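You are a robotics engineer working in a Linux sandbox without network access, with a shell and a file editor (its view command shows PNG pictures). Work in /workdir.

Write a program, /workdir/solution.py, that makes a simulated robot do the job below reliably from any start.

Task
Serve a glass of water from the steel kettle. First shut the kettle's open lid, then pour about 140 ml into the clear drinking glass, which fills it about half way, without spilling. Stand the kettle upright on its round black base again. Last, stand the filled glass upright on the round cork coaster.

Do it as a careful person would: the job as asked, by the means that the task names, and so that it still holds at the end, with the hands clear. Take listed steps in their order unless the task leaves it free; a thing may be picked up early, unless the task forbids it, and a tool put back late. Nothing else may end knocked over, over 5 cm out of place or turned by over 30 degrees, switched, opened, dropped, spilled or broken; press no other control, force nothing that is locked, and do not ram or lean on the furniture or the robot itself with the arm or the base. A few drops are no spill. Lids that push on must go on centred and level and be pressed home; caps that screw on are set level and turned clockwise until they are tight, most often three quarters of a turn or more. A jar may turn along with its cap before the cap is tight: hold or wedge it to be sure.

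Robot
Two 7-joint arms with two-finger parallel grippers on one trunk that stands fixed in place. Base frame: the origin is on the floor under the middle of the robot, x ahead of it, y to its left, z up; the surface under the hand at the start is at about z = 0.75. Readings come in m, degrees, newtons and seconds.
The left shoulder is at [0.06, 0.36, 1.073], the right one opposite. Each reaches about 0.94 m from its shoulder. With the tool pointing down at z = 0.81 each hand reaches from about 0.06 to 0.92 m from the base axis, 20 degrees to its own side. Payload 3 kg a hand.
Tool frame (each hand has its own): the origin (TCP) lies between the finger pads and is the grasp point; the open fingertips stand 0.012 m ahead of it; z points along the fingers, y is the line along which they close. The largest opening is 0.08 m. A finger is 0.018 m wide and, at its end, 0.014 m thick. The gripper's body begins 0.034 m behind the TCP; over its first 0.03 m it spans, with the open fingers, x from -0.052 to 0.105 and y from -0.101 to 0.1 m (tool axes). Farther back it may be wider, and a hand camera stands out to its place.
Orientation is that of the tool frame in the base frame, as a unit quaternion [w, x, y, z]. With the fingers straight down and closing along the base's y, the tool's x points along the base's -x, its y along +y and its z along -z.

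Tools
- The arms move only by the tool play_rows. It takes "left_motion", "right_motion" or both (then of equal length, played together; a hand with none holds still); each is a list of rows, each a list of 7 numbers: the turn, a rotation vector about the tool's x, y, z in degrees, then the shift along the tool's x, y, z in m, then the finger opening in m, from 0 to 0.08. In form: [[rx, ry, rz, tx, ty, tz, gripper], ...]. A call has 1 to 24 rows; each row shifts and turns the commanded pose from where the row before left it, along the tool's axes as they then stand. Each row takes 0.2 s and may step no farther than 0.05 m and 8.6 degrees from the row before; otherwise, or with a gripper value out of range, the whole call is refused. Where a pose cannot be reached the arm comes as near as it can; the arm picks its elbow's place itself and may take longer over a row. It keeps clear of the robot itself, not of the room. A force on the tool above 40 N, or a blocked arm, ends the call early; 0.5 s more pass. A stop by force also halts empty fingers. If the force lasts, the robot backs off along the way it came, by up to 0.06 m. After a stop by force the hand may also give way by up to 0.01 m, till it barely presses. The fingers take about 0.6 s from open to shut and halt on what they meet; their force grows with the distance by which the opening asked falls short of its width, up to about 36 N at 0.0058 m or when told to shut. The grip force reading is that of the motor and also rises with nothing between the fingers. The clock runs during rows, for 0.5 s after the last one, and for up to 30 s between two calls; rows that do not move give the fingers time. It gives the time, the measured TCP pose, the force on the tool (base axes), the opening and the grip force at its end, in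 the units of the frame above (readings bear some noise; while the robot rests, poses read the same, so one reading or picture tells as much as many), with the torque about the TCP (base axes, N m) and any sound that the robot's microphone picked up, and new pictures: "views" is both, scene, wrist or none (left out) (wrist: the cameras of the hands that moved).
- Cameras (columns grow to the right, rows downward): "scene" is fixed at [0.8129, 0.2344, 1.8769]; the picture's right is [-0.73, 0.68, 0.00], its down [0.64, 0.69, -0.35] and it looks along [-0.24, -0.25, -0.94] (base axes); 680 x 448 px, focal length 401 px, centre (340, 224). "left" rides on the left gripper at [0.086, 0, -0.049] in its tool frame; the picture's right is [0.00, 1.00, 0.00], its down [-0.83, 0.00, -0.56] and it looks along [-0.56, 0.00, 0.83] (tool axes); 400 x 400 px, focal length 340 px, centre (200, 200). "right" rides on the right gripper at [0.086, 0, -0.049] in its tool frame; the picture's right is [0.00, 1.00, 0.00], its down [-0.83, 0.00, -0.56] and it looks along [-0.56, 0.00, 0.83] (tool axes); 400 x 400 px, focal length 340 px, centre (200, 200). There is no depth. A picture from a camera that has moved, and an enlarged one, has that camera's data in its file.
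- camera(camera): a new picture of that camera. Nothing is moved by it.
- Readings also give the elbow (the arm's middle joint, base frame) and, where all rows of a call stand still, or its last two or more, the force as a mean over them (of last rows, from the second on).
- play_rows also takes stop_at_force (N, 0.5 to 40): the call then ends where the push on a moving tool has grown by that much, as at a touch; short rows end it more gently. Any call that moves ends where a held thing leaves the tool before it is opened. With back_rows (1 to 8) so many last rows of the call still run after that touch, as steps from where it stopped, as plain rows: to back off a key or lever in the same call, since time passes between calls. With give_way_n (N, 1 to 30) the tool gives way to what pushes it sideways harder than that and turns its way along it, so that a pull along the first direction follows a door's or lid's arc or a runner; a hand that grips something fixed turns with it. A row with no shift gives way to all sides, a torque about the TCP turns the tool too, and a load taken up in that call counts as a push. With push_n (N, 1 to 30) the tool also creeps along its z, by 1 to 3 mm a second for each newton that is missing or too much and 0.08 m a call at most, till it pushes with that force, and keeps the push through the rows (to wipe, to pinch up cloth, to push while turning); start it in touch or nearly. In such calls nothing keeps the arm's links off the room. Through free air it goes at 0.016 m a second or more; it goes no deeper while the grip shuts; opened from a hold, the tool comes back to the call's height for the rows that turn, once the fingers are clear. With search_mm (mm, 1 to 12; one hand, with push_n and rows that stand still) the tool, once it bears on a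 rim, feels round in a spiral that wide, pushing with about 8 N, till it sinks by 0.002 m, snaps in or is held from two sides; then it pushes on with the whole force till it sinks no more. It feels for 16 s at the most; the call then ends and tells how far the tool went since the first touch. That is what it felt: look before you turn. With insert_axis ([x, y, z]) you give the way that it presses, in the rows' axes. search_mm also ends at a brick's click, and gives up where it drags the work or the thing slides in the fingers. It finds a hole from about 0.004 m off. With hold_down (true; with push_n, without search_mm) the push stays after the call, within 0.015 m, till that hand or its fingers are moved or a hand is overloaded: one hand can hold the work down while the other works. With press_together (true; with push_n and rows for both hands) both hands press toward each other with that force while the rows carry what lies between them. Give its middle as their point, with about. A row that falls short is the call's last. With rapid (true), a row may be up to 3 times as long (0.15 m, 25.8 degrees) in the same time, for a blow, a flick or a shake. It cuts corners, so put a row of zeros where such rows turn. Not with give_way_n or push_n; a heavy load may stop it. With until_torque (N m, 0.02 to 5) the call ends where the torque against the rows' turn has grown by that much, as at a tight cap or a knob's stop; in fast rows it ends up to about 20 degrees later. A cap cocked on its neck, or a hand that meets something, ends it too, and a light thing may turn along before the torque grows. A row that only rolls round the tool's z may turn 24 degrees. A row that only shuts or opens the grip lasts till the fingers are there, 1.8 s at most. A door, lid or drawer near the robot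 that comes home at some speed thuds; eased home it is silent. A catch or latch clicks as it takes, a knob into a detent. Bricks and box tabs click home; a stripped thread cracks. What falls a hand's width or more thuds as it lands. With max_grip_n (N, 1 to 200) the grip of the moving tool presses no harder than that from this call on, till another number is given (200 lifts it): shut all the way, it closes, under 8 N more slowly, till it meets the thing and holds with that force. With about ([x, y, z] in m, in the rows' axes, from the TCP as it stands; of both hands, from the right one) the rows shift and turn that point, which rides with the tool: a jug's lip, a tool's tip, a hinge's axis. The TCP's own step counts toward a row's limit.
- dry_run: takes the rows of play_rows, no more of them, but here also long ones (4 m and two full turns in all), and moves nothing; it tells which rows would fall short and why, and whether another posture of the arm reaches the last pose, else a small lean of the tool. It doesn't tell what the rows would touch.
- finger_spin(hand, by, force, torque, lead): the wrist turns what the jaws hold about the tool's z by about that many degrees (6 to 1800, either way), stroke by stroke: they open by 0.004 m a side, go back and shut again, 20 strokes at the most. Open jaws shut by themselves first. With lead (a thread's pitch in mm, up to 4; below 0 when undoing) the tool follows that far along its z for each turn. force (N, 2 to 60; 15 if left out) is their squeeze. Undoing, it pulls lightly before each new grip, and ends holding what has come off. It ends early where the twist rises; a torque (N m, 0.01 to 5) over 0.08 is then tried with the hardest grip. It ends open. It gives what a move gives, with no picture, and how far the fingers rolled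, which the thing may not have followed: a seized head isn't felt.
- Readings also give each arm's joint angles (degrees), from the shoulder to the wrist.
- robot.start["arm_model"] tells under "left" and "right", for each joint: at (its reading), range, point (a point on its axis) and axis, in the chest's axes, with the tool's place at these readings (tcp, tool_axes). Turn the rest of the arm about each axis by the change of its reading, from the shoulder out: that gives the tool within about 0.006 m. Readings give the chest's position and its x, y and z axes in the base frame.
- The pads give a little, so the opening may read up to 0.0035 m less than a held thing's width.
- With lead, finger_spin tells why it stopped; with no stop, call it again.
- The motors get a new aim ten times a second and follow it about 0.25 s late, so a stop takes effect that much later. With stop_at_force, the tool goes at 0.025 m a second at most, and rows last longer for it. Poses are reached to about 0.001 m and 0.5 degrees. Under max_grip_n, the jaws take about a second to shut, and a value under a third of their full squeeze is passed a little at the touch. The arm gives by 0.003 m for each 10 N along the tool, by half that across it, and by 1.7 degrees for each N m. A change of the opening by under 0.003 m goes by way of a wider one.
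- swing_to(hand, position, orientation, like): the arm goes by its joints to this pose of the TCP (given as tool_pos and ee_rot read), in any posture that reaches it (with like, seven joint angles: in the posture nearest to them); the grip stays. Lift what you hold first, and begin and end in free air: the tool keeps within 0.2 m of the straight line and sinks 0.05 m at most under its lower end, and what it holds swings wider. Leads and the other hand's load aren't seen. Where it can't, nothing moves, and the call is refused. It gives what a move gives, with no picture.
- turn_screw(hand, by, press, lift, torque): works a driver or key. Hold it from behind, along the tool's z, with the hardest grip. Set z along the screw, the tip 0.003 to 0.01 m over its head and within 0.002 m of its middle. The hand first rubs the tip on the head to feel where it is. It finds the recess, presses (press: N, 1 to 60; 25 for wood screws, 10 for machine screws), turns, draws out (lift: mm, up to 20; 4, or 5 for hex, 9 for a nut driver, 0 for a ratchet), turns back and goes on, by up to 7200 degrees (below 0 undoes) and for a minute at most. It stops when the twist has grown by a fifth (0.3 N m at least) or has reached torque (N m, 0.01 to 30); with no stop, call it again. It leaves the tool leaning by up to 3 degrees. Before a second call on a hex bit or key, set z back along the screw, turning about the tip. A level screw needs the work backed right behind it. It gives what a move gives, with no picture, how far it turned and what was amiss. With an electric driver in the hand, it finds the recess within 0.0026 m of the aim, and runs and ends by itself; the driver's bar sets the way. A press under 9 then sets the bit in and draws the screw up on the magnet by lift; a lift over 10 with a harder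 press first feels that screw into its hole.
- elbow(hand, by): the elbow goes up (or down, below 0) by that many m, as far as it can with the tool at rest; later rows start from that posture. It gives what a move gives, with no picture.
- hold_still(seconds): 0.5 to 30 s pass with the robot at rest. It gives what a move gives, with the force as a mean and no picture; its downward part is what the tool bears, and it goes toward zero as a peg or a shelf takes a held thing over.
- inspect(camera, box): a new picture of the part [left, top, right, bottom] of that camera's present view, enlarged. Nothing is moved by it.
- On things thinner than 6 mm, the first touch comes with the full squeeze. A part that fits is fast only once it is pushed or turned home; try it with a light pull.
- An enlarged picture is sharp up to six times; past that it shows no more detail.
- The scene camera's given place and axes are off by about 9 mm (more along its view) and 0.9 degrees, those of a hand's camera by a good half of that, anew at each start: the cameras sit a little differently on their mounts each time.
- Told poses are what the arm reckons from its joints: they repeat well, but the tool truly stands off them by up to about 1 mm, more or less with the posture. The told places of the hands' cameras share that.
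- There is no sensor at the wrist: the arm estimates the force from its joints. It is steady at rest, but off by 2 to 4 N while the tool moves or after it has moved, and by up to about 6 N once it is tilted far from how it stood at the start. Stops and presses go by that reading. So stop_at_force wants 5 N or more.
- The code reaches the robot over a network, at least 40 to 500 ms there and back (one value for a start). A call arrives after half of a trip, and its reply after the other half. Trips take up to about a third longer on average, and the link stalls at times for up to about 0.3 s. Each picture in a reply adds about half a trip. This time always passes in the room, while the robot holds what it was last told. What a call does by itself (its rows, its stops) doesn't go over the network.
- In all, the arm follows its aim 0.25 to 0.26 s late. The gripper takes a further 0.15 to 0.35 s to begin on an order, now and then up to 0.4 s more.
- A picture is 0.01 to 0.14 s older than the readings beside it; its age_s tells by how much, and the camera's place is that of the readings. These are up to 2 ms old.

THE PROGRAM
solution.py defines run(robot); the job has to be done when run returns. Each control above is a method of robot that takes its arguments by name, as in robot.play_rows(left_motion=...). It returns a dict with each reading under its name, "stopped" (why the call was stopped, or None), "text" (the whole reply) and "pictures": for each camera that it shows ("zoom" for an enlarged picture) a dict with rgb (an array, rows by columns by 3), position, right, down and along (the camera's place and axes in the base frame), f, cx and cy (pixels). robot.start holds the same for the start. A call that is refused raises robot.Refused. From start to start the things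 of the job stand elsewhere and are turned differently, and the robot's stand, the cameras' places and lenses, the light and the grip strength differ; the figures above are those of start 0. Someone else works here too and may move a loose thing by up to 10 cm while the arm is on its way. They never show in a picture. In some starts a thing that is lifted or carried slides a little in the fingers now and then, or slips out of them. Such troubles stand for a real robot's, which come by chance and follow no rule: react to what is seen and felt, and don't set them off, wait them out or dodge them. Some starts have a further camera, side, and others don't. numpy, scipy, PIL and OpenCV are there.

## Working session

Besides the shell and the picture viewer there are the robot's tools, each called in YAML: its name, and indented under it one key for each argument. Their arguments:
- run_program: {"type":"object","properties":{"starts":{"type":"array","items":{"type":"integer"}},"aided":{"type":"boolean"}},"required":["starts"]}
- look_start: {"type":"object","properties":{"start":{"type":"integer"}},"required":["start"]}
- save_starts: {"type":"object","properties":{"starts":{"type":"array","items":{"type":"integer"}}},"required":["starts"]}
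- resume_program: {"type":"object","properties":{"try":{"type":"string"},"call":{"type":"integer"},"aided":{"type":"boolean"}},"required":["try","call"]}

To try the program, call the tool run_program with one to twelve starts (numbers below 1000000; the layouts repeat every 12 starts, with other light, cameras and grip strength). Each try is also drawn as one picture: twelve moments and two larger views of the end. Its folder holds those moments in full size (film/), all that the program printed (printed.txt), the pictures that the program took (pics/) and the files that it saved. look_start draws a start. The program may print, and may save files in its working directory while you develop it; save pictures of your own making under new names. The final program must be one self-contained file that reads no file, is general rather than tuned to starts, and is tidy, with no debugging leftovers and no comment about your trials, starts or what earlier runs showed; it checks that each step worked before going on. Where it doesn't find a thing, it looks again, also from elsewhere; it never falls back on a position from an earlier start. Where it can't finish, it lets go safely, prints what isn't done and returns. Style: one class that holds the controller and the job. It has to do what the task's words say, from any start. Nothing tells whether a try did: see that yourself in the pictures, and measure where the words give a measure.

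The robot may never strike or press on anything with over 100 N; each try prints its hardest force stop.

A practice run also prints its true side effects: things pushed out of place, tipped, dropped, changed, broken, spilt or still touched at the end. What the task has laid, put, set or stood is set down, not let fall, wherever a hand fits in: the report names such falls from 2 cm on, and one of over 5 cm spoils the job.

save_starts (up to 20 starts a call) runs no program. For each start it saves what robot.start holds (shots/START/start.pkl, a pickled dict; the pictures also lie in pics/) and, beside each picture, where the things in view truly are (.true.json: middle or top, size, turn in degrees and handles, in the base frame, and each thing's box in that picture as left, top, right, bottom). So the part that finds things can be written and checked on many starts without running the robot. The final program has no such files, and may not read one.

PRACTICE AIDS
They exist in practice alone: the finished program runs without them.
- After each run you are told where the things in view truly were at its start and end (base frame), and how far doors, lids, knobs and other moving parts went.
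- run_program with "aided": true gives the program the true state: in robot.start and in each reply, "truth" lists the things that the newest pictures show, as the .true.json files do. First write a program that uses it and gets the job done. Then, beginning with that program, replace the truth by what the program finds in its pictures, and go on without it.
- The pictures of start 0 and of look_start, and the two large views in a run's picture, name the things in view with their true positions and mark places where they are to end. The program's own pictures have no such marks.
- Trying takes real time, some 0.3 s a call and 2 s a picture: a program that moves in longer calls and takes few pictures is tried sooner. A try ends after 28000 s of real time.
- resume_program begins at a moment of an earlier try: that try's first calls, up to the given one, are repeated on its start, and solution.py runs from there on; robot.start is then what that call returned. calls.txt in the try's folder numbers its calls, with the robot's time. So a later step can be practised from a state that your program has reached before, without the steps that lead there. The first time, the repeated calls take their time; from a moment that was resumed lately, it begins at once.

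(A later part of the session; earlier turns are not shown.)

```bash
cd /workdir && cat src/1*.py src/2*.py
```

```text
"""Serves a glass of water from the kettle.

The left hand pushes the lid shut and stands the glass before the kettle. The right hand lifts the kettle
by its handle and pours while the left hand's camera reads the water level. The kettle then goes back on
its base and the glass on the coaster. Things are found by fitting their shapes to the hand cameras'
pictures. Lengths are in m and angles in degrees; a pose is a place and a matrix whose columns are its axes.
"""
from functools import partial

import cv2
import numpy as np
from scipy.interpolate import CubicSpline
from scipy.ndimage import median_filter
from scipy.optimize import minimize
from scipy.spatial.transform import Rotation

X, Y, Z = np.eye(3)
DESK = 0.75


# ---------------------------------------------------------------- geometry

def unit(v):
    v = np.asarray(v, float)
    return v / (np.linalg.norm(v, axis=-1, keepdims=True) + 1e-12)


def turn(axis, degrees):
    return Rotation.from_rotvec(unit(axis) * np.radians(degrees)).as_matrix()


def matrix_of(quaternion):
    return Rotation.from_quat(np.roll(quaternion, -1)).as_matrix()


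def angle_between(a, b):
    return np.degrees(Rotation.from_matrix(a.T @ b).magnitude())


def bearing(v):
    return np.degrees(np.arctan2(v[1], v[0]))


def toward(heading):
    return turn(Z, heading) @ X


def on_desk(p):
    return np.array([p[0], p[1], DESK])


def apart(a, b):
    """Horizontal distance."""
    return np.hypot(a[0] - b[0], a[1] - b[1])


def pointing(heading, pitch=0.0):
    """Tool axes with the fingers raised from straight down toward a heading."""
    return turn(Z, heading) @ turn(Y, -pitch) @ np.diag([-1.0, 1.0, -1.0])


def radial(angles):
    return np.stack([np.cos(angles), np.sin(angles), 0 * angles], -1)


def ring(radius, height, count):
    """Points and tangents of a level circle about the z axis."""
    out = radial((np.arange(count) + 0.5) * 2 * np.pi / count)
    return radius * out + height * Z, np.cross(Z, out)


def silhouette(eyes, heights, radii, slopes, side):
    """Points and tangents of one side of a body turned about the z axis, as seen from eyes (n, 1, 3)."""
    cosine = (radii - slopes * (heights - eyes[..., 2])) / np.hypot(eyes[..., 0], eyes[..., 1])
    out = radial(np.arctan2(eyes[..., 1], eyes[..., 0]) + side * np.arccos(np.clip(cosine, -1, 1)))
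    return radii[:, None] * out + heights[:, None] * Z, slopes[:, None] * out + Z


def grid(*axes):
    return np.stack(np.meshgrid(*axes, indexing="ij"), -1).reshape(-1, len(axes))


def span(half, step):
    return np.arange(-half, half + step / 2, step)


def climb(score, start, scale):
    """Local maximum of score near start; scale is the first step of each value."""
    start, scale = np.asarray(start, float), np.asarray(scale, float)
    n = len(start)
    found = minimize(lambda u: -score(start + u * scale), np.zeros(n), method="Nelder-Mead",
                     options={"initial_simplex": np.vstack([np.zeros(n), np.eye(n)]), "xatol": 0.03, "fatol": 1e-3})
    return start + found.x * scale, -found.fun


# ---------------------------------------------------------------- shapes

FINGER_TIP = (0.0093, 0.009)        # z and x of the fingertip's edge that faces the hand camera
PAD_THICKNESS, FINGER_THICKNESS = 0.0095, 0.014
GLASS_HEIGHT, GLASS_RIM = 0.10, 0.0388
GLASS_FOOT, GLASS_TAPER = 0.0325, 0.075
GLASS_FLOOR, GLASS_WALL = 0.014, 0.003
TINT_ABOVE_LEVEL = 0.0037           # how far above the water's level its tint shows on the far wall
COASTER_HEIGHT, COASTER_RADIUS = 0.006, 0.05

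# The kettle's own axes: x toward the spout, z up, origin on the desk under the seated kettle.
BODY = np.array([[0.035, 0.085, 0.135, 0.185],                                # heights
                 [0.0785, 0.076, 0.067, 0.051]])                              # radii
HANDLE = np.array([[-0.07, 0.1894], [-0.09, 0.1881], [-0.1053, 0.1801], [-0.117, 0.1619], [-0.1204, 0.14],
                   [-0.1195, 0.11], [-0.1133, 0.08], [-0.1015, 0.055]])       # middle line, x and z
HANDLE_SECTION = [0.0115, 0.0197]   # half thickness, half width
MOUTH = [0.049, 0.1925]             # radius and height of the rings that show as edges
FOOT = [0.08, 0.027]
BASE = [0.0823, 0.002]
LIP = np.array([0.0775, 0.0, 0.179])
SPOUT_ROOT = np.array([0.058, 0.0173, 0.18])
HINGE = np.array([-0.049, 0.0, 0.199])
HOLD = np.array([-0.093, 0.011, 0.13])   # where the tool holds the kettle, inside the handle's loop


# ---------------------------------------------------------------- arms

def arm_model(start, hand):
    told, chest, origin = start["arm_model"][hand], np.array(start["chest axes"]), np.array(start["chest position"])
    return {"at": np.array(told["at"]), "range": np.array(told["range"]),
            "points": origin + told["point"] @ chest, "axes": unit(told["axis"] @ chest),
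            "tcp": origin + told["tcp"] @ chest, "tool": matrix_of(start[hand + "_ee_rot"])}


def forward(arm, angles):
    """Tool position and axes, and each joint's point and axis."""
    R, shift, points, axes = np.eye(3), np.zeros(3), [], []
    turns = Rotation.from_rotvec(arm["axes"] * np.radians(angles - arm["at"])[:, None]).as_matrix()
    for point, axis, joint in zip(arm["points"], arm["axes"], turns):
        points.append(R @ point + shift)
        axes.append(R @ axis)
        shift, R = shift + R @ (point - joint @ point), R @ joint
    return R @ arm["tcp"] + shift, R @ arm["tool"], np.array(points), np.array(axes)


def inverse(arm, pose, angles, free=1.0):
    """Joint angles near the given ones that reach a pose, or None."""
    for _ in range(60):
        p, R, points, axes = forward(arm, angles)
        error = np.r_[pose[0] - p, 0.3 * Rotation.from_matrix(pose[1] @ R.T).as_rotvec()]
        if np.linalg.norm(error) < 5e-4:
            return angles
        J = np.r_[np.cross(axes, p - points).T, 0.3 * axes.T] * free
        change = np.degrees(J.T @ np.linalg.solve(J @ J.T + 4e-4 * np.eye(6), error))
        angles = np.clip(angles + change * 20 / max(20, abs(change).max()), *(arm["range"] + [3, -3]).T)
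    return None


def leftmost(arm, angles):
    """Largest y that the elbow, forearm, wrist, gripper or camera takes up."""
    p, R, points, axes = forward(arm, angles)
    hand = p + np.array([[0, 0.075, -0.06], [0, -0.075, -0.06], [0.086, 0, -0.05]]) @ R.T
    return max(points[3, 1] + 0.07 + 0.065 * abs(axes[3, 1]), points[4, 1] + 0.07,
               p[1] - 0.2 * R[1, 2] + 0.06, hand[:, 1].max() + 0.03)


def posture(arm, pose, seed, wall):
    """Joint angles for a pose with the elbow off the wall and the joints off their limits, and their cost."""
    first = inverse(arm, pose, np.array(seed, float))
    if first is None:
        return None, np.inf
    choices = [first]
    for sign in (-1, 1):
        angles = first
        for _ in range(6):
            angles = inverse(arm, pose, angles + sign * np.array([8, 0, -8, 0, 0, 0, 0]), np.arange(7) > 0)
            if angles is None:
                break
            choices.append(angles)

    def cost(angles):
        room = abs(angles[:, None] - arm["range"]).min(1)
        return (((angles[2] - seed[2]) / 40) ** 2 + (np.maximum(0, 15 - room) ** 2).sum() / 100
                + (max(0, leftmost(arm, angles) + 0.07 - wall) / 0.02) ** 2)

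    best = min(choices, key=cost)
    return best, cost(best)


# ---------------------------------------------------------------- pictures

def make_view(picture, tool=None, mount=None):
    """A picture in log colours with its camera; mount corrects the camera's seat on the hand."""
    position = np.array(picture["position"], float)
    axes = np.array([picture["right"], picture["down"], picture["along"]], float).T
    if mount is not None:
        R, (shift, twist) = tool[1], mount
        position = position + R @ shift
        axes = R @ twist @ R.T @ axes
    return {"log": np.log(picture["rgb"].astype(np.float32) + 8), "position": position, "axes": axes,
            "f": picture["f"], "centre": np.array([picture["cx"], picture["cy"]], float), "blurs": {}}


def project(view, points):
    d = (points - view["position"]) @ view["axes"]
    return view["centre"] + view["f"] * d[..., :2] / np.maximum(d[..., 2:], 1e-4)


def in_picture(view, uv, margin=2):
    height, width = view["log"].shape[:2]
    return (uv.min(-1) > margin) & (uv[..., 0] < width - margin) & (uv[..., 1] < height - margin)


def colours(view, uv, blur):
    """Log colours at pixel positions, smoothed by blur pixels."""
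    if blur not in view["blurs"]:
        view["blurs"][blur] = cv2.GaussianBlur(view["log"], (0, 0), blur)
    flat = np.clip(uv.reshape(-1, 2) - 0.5, -9, 9999).astype(np.float32)
    padded = np.resize(flat, (len(flat) // 256 + 1, 256, 2))
    got = cv2.remap(view["blurs"][blur], padded, None, cv2.INTER_LINEAR, borderMode=cv2.BORDER_REPLICATE)
    return got.reshape(-1, 3)[:len(flat)].reshape(uv.shape[:-1] + (3,))


def across(view, points, tangents):
    """Pixel positions of curve points and the unit normals of the curve in the picture."""
    uv = project(view, points)
    along = unit(project(view, points + 1e-4 * tangents) - uv)
    return uv, along[..., ::-1] * [1, -1]


def edge_strength(view, points, tangents, blur, scale=0.15):
    """0..1 for each curve point: how clearly the colour steps across the curve."""
    uv, normal = across(view, points, tangents)
    reach = (0.5 + blur) * normal
    step = np.sqrt(((colours(view, uv + reach, blur) - colours(view, uv - reach, blur)) ** 2).mean(-1))
    return step / (step + scale) * in_picture(view, uv)


def finger_fit(view_list, tool, openings):
    """Correction (shift, twist) of a hand camera, from its pictures of the fingers at known openings."""
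    p, R = tool
    tip, side = FINGER_TIP
    rise, run = np.linspace(tip - 0.009, tip - 0.0015, 8), np.linspace(0.002, 0.013, 8)
    middle = np.array([side, 0, tip - 0.004])
    camera = R.T @ (view_list[0]["position"] - p)
    sight = unit(middle - camera)
    basis = np.array([Y, np.cross(sight, Y), sight])

    def score(values, blur):
        values = np.atleast_2d(values)
        twists = Rotation.from_rotvec(values[:, 3:] * sight).as_matrix()

        def place(points):
            return p + (middle + (points - middle) @ twists.transpose(0, 2, 1) + (values[:, :3] @ basis)[:, None]) @ R.T

        total = 0
        for view, opening in zip(view_list, openings):
            for sign in (-1, 1):
                def line(offset, height):
                    offset, height = np.broadcast_arrays(offset, height)
                    return place(np.stack([side + 0 * offset, sign * (opening / 2 + offset), height], 1))

                gap = 0.0003 * (0.5 + blur)
                light, dark = (colours(view, project(view, line(PAD_THICKNESS + g, rise)), blur).mean(-1)
                               for g in (gap, -gap))
                step = light - dark
                total = total + 2 * (step / (abs(step) + 0.4)).mean(-1)
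                total = total + 1.5 * edge_strength(view, line(run, tip), R @ Y, blur, 0.25).mean(-1)
                total = total + 0.5 * edge_strength(view, line(FINGER_THICKNESS, rise), R @ Z, blur, 0.25).mean(-1)
        return total / (8 * len(view_list))

    guesses = grid(span(0.011, 0.0007), span(0.011, 0.0007), span(0.012, 0.002), [0.0])
    best = guesses[np.argmax(score(guesses, 2.0))]
    for blur in (2.0, 0.8):
        best, quality = climb(lambda v: score(v, blur)[0], best, [0.0004, 0.0004, 0.001, 0.008])
    twist = Rotation.from_rotvec(-best[3] * sight).as_matrix()
    return (middle + twist @ (camera - middle - best[:3] @ basis) - camera, twist), quality


def find_side_wall(view):
    """y of the foot of a light wall to the left of the desk, or None."""
    ys = np.arange(0.3, 0.8, 0.002)
    uv = project(view, grid(ys, np.linspace(0.4, 0.7, 25), [DESK])[:, [1, 0, 2]].reshape(len(ys), -1, 3))
    blue = colours(view, uv, 1.0)[..., 2]
    steps = np.median((blue[4:] - blue[:-4]) * in_picture(view, uv[4:]), axis=1)
    return ys[2 + np.argmax(steps)] if steps.max() > 0.3 else None


# ---------------------------------------------------------------- finding the glass and the coaster

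def rim_score(view, places, blur, count=40, lean=np.eye(3)):
    """0..1 for each place on the desk: how clearly a glass's rim shows above it as a thin line."""
    points, tangents = ring(GLASS_RIM, 0.0, count)
    uv, normal = across(view, places[:, None] + GLASS_HEIGHT * Z + points @ lean.T, tangents @ lean.T)
    thickness = 0.0018 * view["f"] / np.linalg.norm(places + GLASS_HEIGHT * Z - view["position"], axis=-1)
    reach = (thickness[:, None, None] + 1.3 * blur) * normal
    on, inner, outer = (colours(view, uv + k * reach, blur).mean(-1) for k in (0, -1, 1))
    dark = np.maximum(0, np.minimum(inner, outer) - on)
    light = np.maximum(0, on - np.maximum(inner, outer))
    line = dark + 0.3 * light
    return (line / (line + 0.05) * in_picture(view, uv)).mean(-1)


def cork_score(view, places, blur, count=32):
    """0..1 for each place on the desk: how clearly a cork disc lies there."""
    points, tangents = ring(COASTER_RADIUS, COASTER_HEIGHT, count)
    uv, normal = across(view, places[:, None] + points, tangents)
    middle = project(view, places + COASTER_HEIGHT * Z)[:, None]
    normal = normal * np.sign(((uv - middle) * normal).sum(-1, keepdims=True))
    inner, outer = (colours(view, uv + k * (1 + blur) * normal, blur) for k in (-1, 1))
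    step = np.maximum(0, (inner - outer) @ [1.3, 0, -0.8])
    fill = colours(view, (uv + middle) / 2, blur)
    cork = (fill @ [1, -2, 1] < 0.3) & (fill @ [1, 0, -1] > 0.2)
    return (step / (step + 0.25) * in_picture(view, uv) * cork).mean(-1)


def find_round(view, score, near, half, step):
    """The place within half of near, and level with it, that a score function rates best, and that score."""
    places = near + grid(span(half[0], step), span(half[1], step), [0.0])
    places = places[in_picture(view, project(view, places + 0.05 * Z), -40)]
    if not len(places):
        return near, 0.0
    blur = round(max(1.0, 0.4 * step * view["f"] / max(0.1, view["position"][2] - DESK - 0.05)), 1)
    rough = np.concatenate([score(view, part, blur, 20) for part in np.array_split(places, len(places) // 5000 + 1)])
    found = []
    for _ in range(5):
        start = places[np.argmax(rough)]
        rough[np.linalg.norm(places - start, axis=1) < 0.012] = 0
        found.append(climb(lambda p: score(view, np.array([[*p, near[2]]]), 0.8)[0], start[:2], [step / 2] * 2))
    place, quality = max(found, key=lambda f: f[1])
    return np.array([*place, near[2]]), quality


# ---------------------------------------------------------------- reading the water level

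def wall_score(view, places, blur):
    """0..1 for each place: how clearly the two sides of a glass standing there show, lighter inside."""
    heights = np.linspace(0.012, GLASS_HEIGHT - 0.004, 20)
    total = count = 0
    for side in (-1, 1):
        points, tangents = silhouette((view["position"] - places)[:, None], heights,
                                      GLASS_FOOT + GLASS_TAPER * heights, np.full(20, GLASS_TAPER), side)
        uv, normal = across(view, places[:, None] + points, tangents)
        inner, outer = (colours(view, uv + k * side * (0.5 + blur) * normal, blur).mean(-1) for k in (1, -1))
        step, seen = np.maximum(0, inner - outer), in_picture(view, uv)
        total, count = total + (step / (step + 0.08) * seen).sum(-1), count + seen.sum(-1)
    return total / np.maximum(count, 16)


def side_score(view, places, blur):
    return (wall_score(view, places, blur) + rim_score(view, places, blur)) / 2


def glass_shows(view, glass):
    """Whether an enlarged side view shows the glass at this place."""
    return side_score(view, glass[None], 1.5)[0] > 0.3


def aim_at_glass(view, glass):
    """Camera axes that put the glass of an enlarged side view at a place, and how well it shows there."""
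    def turned(angles):
        return dict(view, axes=view["axes"] @ Rotation.from_rotvec([*angles, 0]).as_matrix())

    def score(angles, blur=1.0):
        return side_score(turned(angles), glass[None], blur)[0]

    starts = sorted(grid(span(0.03, 0.002), span(0.03, 0.002)), key=lambda angles: -score(angles, 2.0))[:6]
    angles, quality = max((climb(score, start, [0.001, 0.001]) for start in starts), key=lambda found: found[1])
    return turned(angles)["axes"], quality


def confirm_glass(view, glass):
    """Those camera axes if the glass fits its known place better than nearer or farther ones, else None."""
    sight = toward(bearing(glass - view["position"]))
    axes, quality = aim_at_glass(view, glass)
    rival = max(aim_at_glass(view, glass + off * sight)[1] for off in (-0.07, -0.035, 0.035, 0.07))
    return axes if quality > max(0.38, rival) else None


def water_volume(level):
    """Millilitres in the glass at a level above the desk."""
    low, high = GLASS_FOOT - GLASS_WALL + GLASS_TAPER * np.array([GLASS_FLOOR, level])
    return 1e6 * np.pi / 3 * (level - GLASS_FLOOR) * (low ** 2 + low * high + high ** 2)


def water_in(view, empty, glass):
    """Millilitres in the glass, from how high its far wall shows lighter and bluer than when it was empty."""
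    levels = np.arange(0.0, GLASS_HEIGHT - 0.003, 0.00025)
    out = radial(np.radians(bearing(glass - view["position"]) + np.linspace(-55, 55, 31)))
    uv = project(view, glass + (GLASS_FOOT - GLASS_WALL + GLASS_TAPER * levels)[:, None, None] * out
                 + levels[:, None, None] * Z)
    gain = np.median((colours(view, uv, 1.2) - colours(empty, uv, 1.2)) @ [-0.8, 0.3, 1.5], axis=1)
    gain = median_filter(gain - np.median(gain[levels > 0.08]), 33, mode="nearest")
    if gain.max() < 0.13:
        return 0.0
    return max(0.0, water_volume(levels[gain > max(0.1, 0.35 * gain.max())].max() - TINT_ABOVE_LEVEL))


# ---------------------------------------------------------------- finding the kettle

def round_edges(eyes, seated):
    """Edges of the kettle's body as seen from eyes (n, 1, 3), in its own axes: (kind, points, tangents, weights) each.

    The weights leave out what the handle may hide.
    """
    heights = np.linspace(BODY[0, 0], BODY[0, -1], 14)
    radii, slopes = (CubicSpline(*BODY)(heights, order) for order in (0, 1))
    edges = []
    for sign in (-1, 1):
        points, tangents = silhouette(eyes, heights, radii, slopes, sign)
        edges.append(("step", points, tangents, points[..., 0] > -0.65 * radii))
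    out = radial(np.arctan2(eyes[..., 1], eyes[..., 0]) + np.linspace(-1.2, 1.2, 16))
    for (radius, height), sign in [(MOUTH, 1), (FOOT, -1)] + seated * [(BASE, 1)]:
        edges.append(("dark", radius * out + height * Z, sign * np.cross(Z, out), out[..., 0] > -0.85))
    return edges


def body_edges(eyes):
    """The edges of the standing kettle that don't depend on its heading."""
    return [(kind, points, tangents, 1) for kind, points, tangents, _ in round_edges(eyes, True)]


def all_edges(eyes, seated=True):
    """The edges of the kettle's body, handle and spout."""
    line = CubicSpline(np.linspace(0, 1, len(HANDLE)), np.insert(HANDLE, 1, 0, axis=1))
    middle, along = line(np.linspace(0, 1, 22)), unit(line(np.linspace(0, 1, 22), 1))
    thick, wide = HANDLE_SECTION[0] * np.cross(along, Y), HANDLE_SECTION[1] * Y
    sideways = np.cross(along, middle - eyes)
    share = unit(np.stack([(sideways * thick).sum(-1), sideways @ wide], -1))
    spout_shows = (eyes[..., 0] > -0.15) & (eyes[..., 2] > 0.22)
    edges = round_edges(eyes, seated)
    for sign in (-1, 1):
        root = SPOUT_ROOT * [1, sign, 1]
        edges.append(("dark", middle + sign * (share[..., :1] * thick + share[..., 1:] * wide), -sign * along, 1))
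        edges.append(("light", np.linspace(LIP, root, 8), (root - LIP)[None], spout_shows))
    return edges


def kettle_score(view, places, axes, blur, edges=all_edges):
    """0..1 for each place (n, 3) of a kettle with these axes: how well its edges show."""
    total = count = 0
    outward = np.swapaxes(axes, -1, -2)
    for kind, points, tangents, weights in edges((view["position"] - places)[:, None] @ axes):
        uv, normal = across(view, places[:, None] + points @ outward, tangents @ outward)
        one, other = (colours(view, uv + k * (0.5 + blur) * normal, blur) for k in (1, -1))
        if kind == "step":
            step = np.sqrt(((one - other) ** 2).mean(-1))
        elif kind == "dark":
            step = np.maximum(0, (other - one).mean(-1))
        else:
            step = np.maximum(0, (2 * colours(view, uv, blur) - one - other).mean(-1))
        total = total + (weights * step / (step + 0.3) * in_picture(view, uv)).sum(-1)
        count = count + (weights + 0 * step).sum(-1)
    return total / count


def find_kettle(view, near, half, headings):
    """Place on the desk and heading of the standing kettle that fit a picture best, and how well."""
    step = 0.006 if max(half) > 0.05 else 0.003
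    places = on_desk(near) + grid(span(half[0], step), span(half[1], step), [0.0])
    places = places[in_picture(view, project(view, places + 0.1 * Z))]
    if not len(places):
        return on_desk(near), headings[0], 0.0
    blur = round(0.45 * step * view["f"] / np.linalg.norm(view["position"] - on_desk(near)), 1)
    edges = all_edges if np.ptp(headings) < 45 else body_edges
    rough = kettle_score(view, places, turn(Z, np.mean(headings)), blur, edges)
    found = []
    for _ in range(3):
        place = places[np.argmax(rough)]
        rough[np.linalg.norm(places - place, axis=1) < 0.02] = 0
        heading = max(headings, key=lambda h: kettle_score(view, place[None], turn(Z, h), blur)[0])
        found.append(refine_kettle([view], place, heading, (blur, 1.0)))
    return max(found, key=lambda f: f[2])


def refine_kettle(views, place, heading, blurs=(2.5, 1.0)):
    values = [place[0], place[1], heading]
    for blur in blurs:
        values, quality = climb(
            lambda v: np.mean([kettle_score(view, on_desk(v)[None], turn(Z, v[2]), blur)[0] for view in views]),
            values, [0.002, 0.002, 2.0])
    return on_desk(values), values[2], quality


def refine_held(view, place, axes):
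    """Pose of the carried kettle near an expected one, and how well it fits; it swings about its handle."""
    pivot = place + axes @ HOLD
    spread = np.array([0.003, 0.004, 0.003, 0.08, 0.06, 0.12])
    dice = np.random.default_rng(0)

    def poses(values):
        turned = axes @ Rotation.from_rotvec(values[:, 3:]).as_matrix()
        return pivot + values[:, :3] @ axes.T - turned @ HOLD, turned

    values = dice.normal(size=(1500, 6)) * spread * [0.4, 0.4, 0.4, 0.7, 1, 1]
    for blur in (3.0, 3.0, 2.0, 2.0, 1.5, 1.5, 1.0, 1.0, 1.0):
        quality = kettle_score(view, *poses(values), blur, lambda eyes: all_edges(eyes, False))
        best = values[np.argsort(0.003 * ((values / spread) ** 2).sum(1) - quality)[:25]]
        values = np.vstack([best, best[dice.integers(10, size=250)]
                            + 0.6 * (best[dice.integers(25, size=250)] - best[dice.integers(25, size=250)])
                            + 0.01 * blur * spread * dice.normal(size=(250, 6))])
    (place,), (axes,) = poses(best[:1])
    return place, axes, quality.max()


def lid_angle(view, place, axes):
    """Degrees by which the lid stands open, 0 if no raised lid shows; the view must be from the kettle's side."""
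    def darkness(angle):
        frame = axes @ turn(Y, -angle)
        line = place + axes @ HINGE + np.linspace(0.055, 0.085, 8)[:, None] * frame[:, 0]
        on, over, under = (colours(view, project(view, line + offset * frame[:, 2]), 2.0).mean(-1)
                           for offset in (-0.002, 0.022, -0.04))
        return np.median(np.minimum(over, under) - on)

    angle = max(range(45, 100, 3), key=darkness)
    return angle if darkness(angle) > 0.25 else 0


def base_score(view, places, blur, count=32):
    """0..1 for each place on the desk: how clearly the near half of the kettle's black base shows."""
    eyes = (view["position"] - places)[:, None]
    out = radial(np.arctan2(eyes[..., 1], eyes[..., 0]) + np.linspace(-1.6, 1.6, count))
    uv, normal = across(view, places[:, None] + BASE[0] * out + BASE[1] * Z, np.cross(Z, out))
    inner, outer = (colours(view, uv + k * (1 + blur) * normal, blur).mean(-1) for k in (1, -1))
    step = np.maximum(0, outer - inner)
    return (step / (step + 0.3) * in_picture(view, uv)).mean(-1)
```

```bash
cd /workdir && sed -n 1,380p src/30_job.py
```

```text
# ---------------------------------------------------------------- the job

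TARGET_ML = 140
OPEN = 0.08
CAMERA = np.array([0.086, 0.0, -0.049])     # a hand camera's place in its tool's axes
NOWHERE = np.zeros(3)
DESK_MIDDLE, DESK_HALF = np.array([0.61, 0.06, DESK]), (0.37, 0.52)
REST = {"left": (np.array([0.38, 0.30, 1.25]), pointing(0, -10)),
        "right": (np.array([0.40, -0.50, 1.2]), pointing(-30))}
OTHER = {"left": "right", "right": "left"}
NEAR_LOOKOUTS = [REST["left"], (np.array([0.42, -0.05, 1.25]), pointing(0, -10))]
FAR_LOOKOUTS = [(np.array([0.52, 0.25, 1.25]), pointing(-20, 5)), (np.array([0.50, 0.05, 1.25]), pointing(0, 5)),
                (np.array([0.50, 0.25, 1.22]), pointing(15, 0)), (np.array([0.48, -0.05, 1.25]), pointing(-25, 0))]
EDGE_LOOKOUT = (np.array([0.38, 0.12, 1.25]), pointing(0, -22))
RIGHT_LOOKOUT = (np.array([0.38, -0.15, 1.25]), pointing(0, -10))
LOOKOUTS = [("left", pose) for pose in NEAR_LOOKOUTS + [EDGE_LOOKOUT] + FAR_LOOKOUTS]
LOOKOUTS.insert(2, ("right", RIGHT_LOOKOUT))
FINDERS = {"glass": (rim_score, 0.003), "coaster": (cork_score, 0.006)}     # score and search step

GRASP_HEIGHT, GRASP_BACK, CARRY_LIFT = 0.071, 0.045, 0.011
HOVERS = [(0.26, 0.08, 0.04), (0.18, GRASP_BACK, 0.02), (0.125, GRASP_BACK, 0.006)]     # height, stand-off, slack
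PINCH_AXES = [pointing(80, 20), pointing(90, 20), pointing(90, 15), pointing(90, 10)]
SIDEWAYS = np.array([[-1.0, 0, 0], [0, 0, -1], [0, -1, 0]])     # the tool's axes at the handle, in the kettle's
PINCH_OPENING, ENTRY_OPENING, HANG_OPENING = 0.036, 0.02, 0.056
POUR_HEADING = 95
POUR_PATH = np.array([[0, 20, 35, 45, 55, 62],                  # tilt
                      [0.19, 0.13, 0.09, 0.065, 0.042, 0.028],  # height of the lip over the rim
                      [0.068, 0.038, 0.018, 0.016, 0.014, 0.012]])  # and how far it is short of the glass's middle
ML_PER_DEGREE, MOST_TILT = 17, 92
WATCH_AXES = pointing(-45, 35)


class WaterServer:
    """Shuts the kettle's lid, pours a glass of water, puts the kettle back and serves the glass."""

    def __init__(self, robot):
        self.robot, self.state, self.heard = robot, robot.start, ""
        self.arms = {hand: arm_model(robot.start, hand) for hand in REST}
        self.opening = {hand: OPEN for hand in REST}
        self.mount = {hand: None for hand in REST}
        self.wall = leftmost(self.arms["left"], self.arms["left"]["at"]) + 0.05
        self.place = {}             # glass, coaster and the kettle's base
        self.kettle = None          # place and axes while it stands
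        self.in_hand = None         # its place and axes in the tool's while it's carried
        self.glass_hand = self.glass_width = None
        self.millilitres = 0.0
        self.to_do = ["shut the lid", "pour the water",
                      "stand the kettle on its base", "stand the glass on the coaster"]

    def run(self):
        for step in (self.calibrate, self.shut_lid, self.fill_glass, self.serve_glass, self.let_go):
            if not (self.attempt(step) or self.attempt(step)):
                break
        print(f"Not done: {', '.join(self.to_do)}." if self.to_do else f"Served about {self.millilitres:.0f} ml.")

    def attempt(self, step):
        """Tells whether a step went through; if it didn't, the hands let go."""
        try:
            step()
            return True
        except Exception as trouble:
            print(f"{step.__name__} was broken off: {trouble}")
        if step != self.let_go:
            self.attempt(self.let_go)
        return False

    def done(self, step):
        if step in self.to_do:
            self.to_do.remove(step)

    # ---- moving and looking

    def pose(self, hand):
        return np.array(self.state[hand + "_tool_pos"]), matrix_of(self.state[hand + "_ee_rot"])

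    def note(self, reply):
        self.state = reply
        self.heard += "".join(line for line in reply["text"].splitlines() if "heard" in line)
        return reply["stopped"]

    def try_move(self, hand, *poses, opening=None, step=0.045, degrees=8, **options):
        """Goes straight from pose to pose; gives the reason if that was stopped."""
        if opening is not None:
            self.opening[hand] = opening
        rows, (p, R) = [], self.pose(hand)
        for goal, axes in poses:
            twist = Rotation.from_matrix(R.T @ axes).as_rotvec(degrees=True)
            count = int(np.ceil(max(np.linalg.norm(goal - p) / step, np.linalg.norm(twist) / degrees, 1)))
            for _ in range(count):
                rows.append([*map(float, twist / count), *map(float, (goal - p) @ R / count), self.opening[hand]])
                R = R @ Rotation.from_rotvec(twist / count, degrees=True).as_matrix()
            p = goal
        for first in range(0, len(rows), 24):
            stopped = self.note(self.robot.play_rows(**{hand + "_motion": rows[first:first + 24]}, **options))
            if stopped:
                return stopped
        return None

    def move(self, hand, *poses, **options):
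        stopped = self.try_move(hand, *poses, **options)
        if stopped or np.linalg.norm(self.pose(hand)[0] - poses[-1][0]) > 0.012:
            raise RuntimeError(f"the {hand} hand did not get to {poses[-1][0].round(3)} ({stopped or 'out of reach'})")

    def grip(self, hand, opening, **options):
        self.opening[hand] = opening
        self.note(self.robot.play_rows(**{hand + "_motion": [[0, 0, 0, 0, 0, 0, opening]] * 2}, **options))
        return self.state[hand + "_grip_width"]

    def posture(self, hand, pose, seed=None):
        seed = [0, 20, 0, 120, 0, 60, bearing(-pose[1][:, 0])] if seed is None else seed
        return posture(self.arms[hand], pose, seed, self.wall)

    def swing(self, hand, pose, seed=None):
        """Goes by the joints through free air, into a posture that keeps the elbow off the wall."""
        p, R = self.pose(hand)
        if np.linalg.norm(p - pose[0]) < 0.005 and angle_between(R, pose[1]) < 2:
            return
        angles = self.posture(hand, pose, seed)[0]
        if angles is None:
            raise RuntimeError(f"the {hand} hand cannot reach {pose[0].round(3)}")
        orientation = np.roll(Rotation.from_matrix(pose[1]).as_quat(), 1)
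        for _ in range(5):
            try:
                reply = self.robot.swing_to(hand=hand, position=pose[0].tolist(),
                                            orientation=orientation.tolist(), like=angles.tolist())
            except self.robot.Refused:
                continue
            if self.note(reply):
                raise RuntimeError(f"the {hand} arm was stopped on its way ({reply['stopped']})")
            return
        self.move(hand, pose)

    def rise(self, hand, height=0.22):
        p, R = self.pose(hand)
        if p[2] < DESK + height - 0.005:
            self.move(hand, (on_desk(p) + height * Z, R))

    def rest(self, hand):
        self.rise(hand)
        self.swing(hand, REST[hand])

    def look(self, hand):
        return make_view(self.robot.camera(camera=hand)["pictures"][hand], self.pose(hand), self.mount[hand])

    def calibrate(self):
        """Finds how each hand camera really sits, from the fingers in its pictures, and finds the side wall."""
        for hand, pose in (("left", REST["left"]), ("right", RIGHT_LOOKOUT)):
            for shift in (0.0, 0.08):
                self.swing(hand, (pose[0] + shift * X, pose[1]))
                widths, views = zip(*[(self.grip(hand, opening), self.look(hand)) for opening in (0.0, 0.04)])
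                mount, quality = finger_fit(views, self.pose(hand), widths)
                if quality > 0.3:
                    self.mount[hand] = mount
                    break
            self.grip(hand, OPEN)
        self.rest("right")
        self.wall = find_side_wall(self.look("left")) or self.wall

    def scan(self, *names):
        """Looks over the desk from one lookout after another until these things show."""
        best = {name: 0.4 for name in names}
        for name in names:
            self.place.pop(name, None)
        for hand, lookout in LOOKOUTS:
            self.rest(OTHER[hand])
            self.rise(hand)
            self.swing(hand, lookout)
            view = self.look(hand)
            for name in names:
                score, step = FINDERS[name]
                place, quality = find_round(view, score, DESK_MIDDLE, DESK_HALF, step)
                if quality > best[name]:
                    self.place[name], best[name] = place, quality
            if min(best.values()) > 0.56:
                return
        if min(best.values()) <= 0.4:
            raise RuntimeError(f"the {min(best, key=best.get)} is nowhere to be seen")

    def sight(self, view, name, least):
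        """Updates a thing's place from a close view; gives by how much it changed, or None if it doesn't show."""
        score, step = FINDERS[name]
        near = self.floor(self.place[name]) if name == "glass" else self.place[name]
        place, quality = find_round(view, score, near, (0.12, 0.12), step / 2)
        if name == "glass":
            place, quality = max([(self.floor(place), quality), *self.leaning_fits(view)], key=lambda fit: fit[1])
        if quality < least:
            return None
        self.place[name] = place
        return apart(place, near)

    def leaning_fits(self, view):
        """Places and qualities for a glass that leans on the coaster's edge, raised for the hand to clear its rim."""
        near, coaster = on_desk(self.place["glass"]), self.coaster_top()
        if not 0.045 < apart(near, coaster) < 0.1:
            return
        away = toward(bearing(near - coaster))
        for degrees in (6, 9):
            score = partial(rim_score, lean=turn(np.cross(Z, away), degrees))
            rim, quality = find_round(view, score, near + 0.0035 * Z, (0.03, 0.03), 0.0015)
            yield on_desk(rim) - (GLASS_HEIGHT - GRASP_HEIGHT) * np.radians(degrees) * away + 0.009 * Z, quality

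    def floor(self, place):
        """The point under a place, on the coaster or else on the desk."""
        return on_desk(place) + (apart(place, self.coaster_top()) < COASTER_RADIUS) * COASTER_HEIGHT * Z

    # ---- the lid

    def at_kettle(self, x, y, z):
        place, axes = self.kettle
        return place + axes @ [x, y, z]

    def sight_kettle(self, view, least, half, turned):
        """Updates the standing kettle's pose from a close view; tells whether it shows."""
        place, axes = self.kettle
        place, heading, quality = find_kettle(view, place, (half, half), bearing(axes[:, 0]) + span(turned, 4))
        if quality >= least:
            self.kettle = place, turn(Z, heading)
        return quality >= least

    def scan_for_kettle(self):
        self.rise("left")
        best = 0.42
        for lookout in FAR_LOOKOUTS + NEAR_LOOKOUTS:
            self.swing("left", lookout)
            place, heading, quality = find_kettle(self.look("left"), DESK_MIDDLE, DESK_HALF, span(180, 4))
            if quality > best:
                self.kettle, best = (place, turn(Z, heading)), quality
            if best > 0.55:
                return
        if best <= 0.42:
            raise RuntimeError("the kettle is nowhere to be seen")

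    def kettle_side(self):
        """1 if the robot is on the kettle's left, -1 if on its right."""
        place, axes = self.kettle
        return -np.sign(place @ axes[:, 1])

    def look_at_lid(self):
        """Looks at the kettle from its side and gives the lid's angle."""
        for _ in range(4):
            side, before = self.kettle_side(), self.kettle
            axes = pointing(bearing(-side * self.kettle[1][:, 1]), 11)
            self.swing("left", (self.at_kettle(0, side * 0.26, 0.4) - axes @ CAMERA, axes))
            view = self.look("left")
            if not self.sight_kettle(view, 0.45, 0.12, 180):
                self.scan_for_kettle()
            elif apart(before[0], self.kettle[0]) < 0.03 and angle_between(before[1], self.kettle[1]) < 15:
                return lid_angle(view, *self.kettle)
        raise RuntimeError("the kettle's lid cannot be made out")

    def push_lid(self):
        """Pushes the lid from behind with shut fingers, along its arc, until it falls and latches."""
        side = self.kettle_side()
        axes = pointing(bearing(-side * self.kettle[1][:, 1]) - side * 12, 45)
        arc = [HINGE + 0.083 * turn(Y, -angle) @ X for angle in (90, 75, 60, 45, 35, 25)]
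        self.heard = ""
        self.move("left", (self.at_kettle(-0.085, 0, 0.35), axes), (self.at_kettle(-0.075, 0, 0.28), axes), opening=0.0)
        self.try_move("left", *[(self.at_kettle(*point), axes) for point in arc], step=0.012)
        self.move("left", (self.at_kettle(0.025, 0, 0.24), axes))
        if "click" not in self.heard:
            self.try_move("left", (self.at_kettle(0.025, 0, 0.205), axes), step=0.002, stop_at_force=7)
        self.move("left", (self.at_kettle(0, side * 0.05, 0.34), axes))
        self.grip("left", OPEN)

    def shut_lid(self):
        self.scan_for_kettle()
        for pushes in range(4):
            if self.look_at_lid() == 0 and pushes:
                self.place["base"] = self.kettle[0]
                return self.done("shut the lid")
            self.push_lid()
        raise RuntimeError("the lid does not stay shut")

    # ---- the glass

    def hand_heading(self, hand, place, preferred=0.0):
        """Heading at which a hand has the most room to take or set the glass at a place, or None."""
        outline = np.vstack([grid([-0.04, 0.02, 0.08], [-0.1, 0.0, 0.1], [0.0]), [0.15, 0, 0]])

        def merit(heading):
            points = place + outline @ pointing(heading).T
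            room = min(self.wall - 0.06 - points[:, 1].max(), apart(points.T, self.kettle[0]).min() - 0.075)
            return min(room, 0.05) - 0.0002 * abs(heading - preferred)

        stations = [(GRASP_HEIGHT, 0), (GRASP_HEIGHT, GRASP_BACK + 0.01), *(hover[:2] for hover in HOVERS)]
        for heading in sorted((0, 30, -30, 60, -60, 90, -90, -135), key=merit, reverse=True):
            axes = pointing(heading)
            poses = [(place + back * axes[:, 0] + height * Z, axes) for height, back in stations]
            if all(self.posture(hand, pose)[1] < 8 for pose in poses):
                return heading
        return None

    def choose_hand(self, goal):
        """The hand that takes the glass and where it brings it: to the goal, or to where the other hand takes over."""
        hands = [hand for hand in REST if self.hand_heading(hand, self.place["glass"]) is not None]
        between = [on_desk(p) for p in ([0.47, 0.0], [0.40, 0.08], [0.52, 0.12])
                   if apart(p, self.place["coaster"]) > 0.1 and apart(p, self.place["glass"]) > 0.03]
        for stop in [goal] + between:
            for hand in hands:
                if self.hand_heading(hand, stop) is not None:
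                    return hand, stop
        raise RuntimeError("the glass is out of reach")

    def hover(self, hand, axes):
        """Comes down to just over the glass, looking at each height; tells whether it stayed where expected."""
        for height, back, slack in HOVERS:
            pose = self.place["glass"] + back * axes[:, 0] + height * Z, axes
            if height == HOVERS[0][0]:
                self.swing(hand, pose, self.posture(hand, (self.place["glass"] + GRASP_HEIGHT * Z, axes))[0])
            else:
                self.move(hand, pose)
            change = self.sight(self.look(hand), "glass", 0.36)
            if change is None or change > slack:
                self.rise(hand)
                if change is None:
                    self.scan("glass")
                return False
        return True

    def grasp_glass(self, hand, axes):
        """Slides the fingers round the glass below its wide rim and shuts them; tells whether they hold it."""
        grasp = self.place["glass"] + GRASP_HEIGHT * Z
        stopped = (self.try_move(hand, (grasp + GRASP_BACK * axes[:, 0], axes), step=0.018, stop_at_force=12)
                   or self.try_move(hand, (grasp, axes), step=0.008, stop_at_force=12))
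        if not stopped and 0.068 < self.grip(hand, 0.0, max_grip_n=20) < 0.0785:
            self.glass_hand, self.glass_width = hand, self.state[hand + "_grip_width"]
            return True
        self.release_glass(hand)
        return False

    def release_glass(self, hand):
        p, R = self.pose(hand)
        self.grip(hand, OPEN, max_grip_n=200)
        self.glass_hand = None
        self.try_move(hand, (p + GRASP_BACK * R[:, 0], R), step=0.009)
        self.rise(hand, 0.19)

    def route(self, start, end):
        """Way points for carrying the glass: along the robot's side of the desk, and not across the coaster."""
        def clearance(points):
            line = np.vstack([np.linspace(a, b, 20) for a, b in zip([start] + points, points)])
            return apart(line.T, self.place["coaster"]).min()

        near, far = sorted((start, end), key=lambda p: p[0])
        routes = [[on_desk([max(near[0], min(far[0], 0.46)), far[1]]), end], [end], [on_desk([far[0], near[1]]), end]]
        enough = min(0.09, apart(start, self.place["coaster"]), apart(end, self.place["coaster"]))
        return max(routes, key=lambda points: min(clearance(points), enough - 1e-6))

    def holds_glass(self, hand):
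        """Whether the glass sits in the fingers as it was taken; it tapers, so a slide changes their opening."""
        return abs(self.state[hand + "_grip_width"] - self.glass_width) < 0.00035

    def shift_glass(self, hand, goal, axes):
        """Moves the held glass in stretches; tells whether it got there without sliding.

        A glass that slides down drags on the desk, so the stretches are short where it could
        push the coaster, and in the direction in which it could swing between the fingers.
        """
        for _ in range(40):
            p, R = self.pose(hand)
            stretch = min(max(apart(p, self.place["coaster"]) - 0.09, 0.03),
                          0.025 / max(0.25, abs(unit(goal - p) @ R[:, 0])))
            share = stretch / max(stretch, apart(p, goal))
            twist = Rotation.from_rotvec(share * Rotation.from_matrix(R.T @ axes).as_rotvec()).as_matrix()
            stopped = self.try_move(hand, (p + share * (goal - p), R @ twist), step=0.02, degrees=5)
            if stopped or not self.holds_glass(hand):
                break
            if share == 1:
                return True
        return False

    def carry_glass(self, hand, goal):
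        """Lifts the glass a little and carries it over the desk; tells whether it got there without sliding."""
        start, axes = self.pose(hand)
        lift = (max(self.place["glass"][2], goal[2]) - DESK + GRASP_HEIGHT + CARRY_LIFT) * Z
        if self.try_move(hand, (on_desk(start) + lift, axes), step=0.006) or not self.holds_glass(hand):
            return False
        for point in self.route(on_desk(start), on_desk(goal)):
            heading = self.hand_heading(hand, point, bearing(-axes[:, 0]))
            axes = axes if heading is None else pointing(heading)
```

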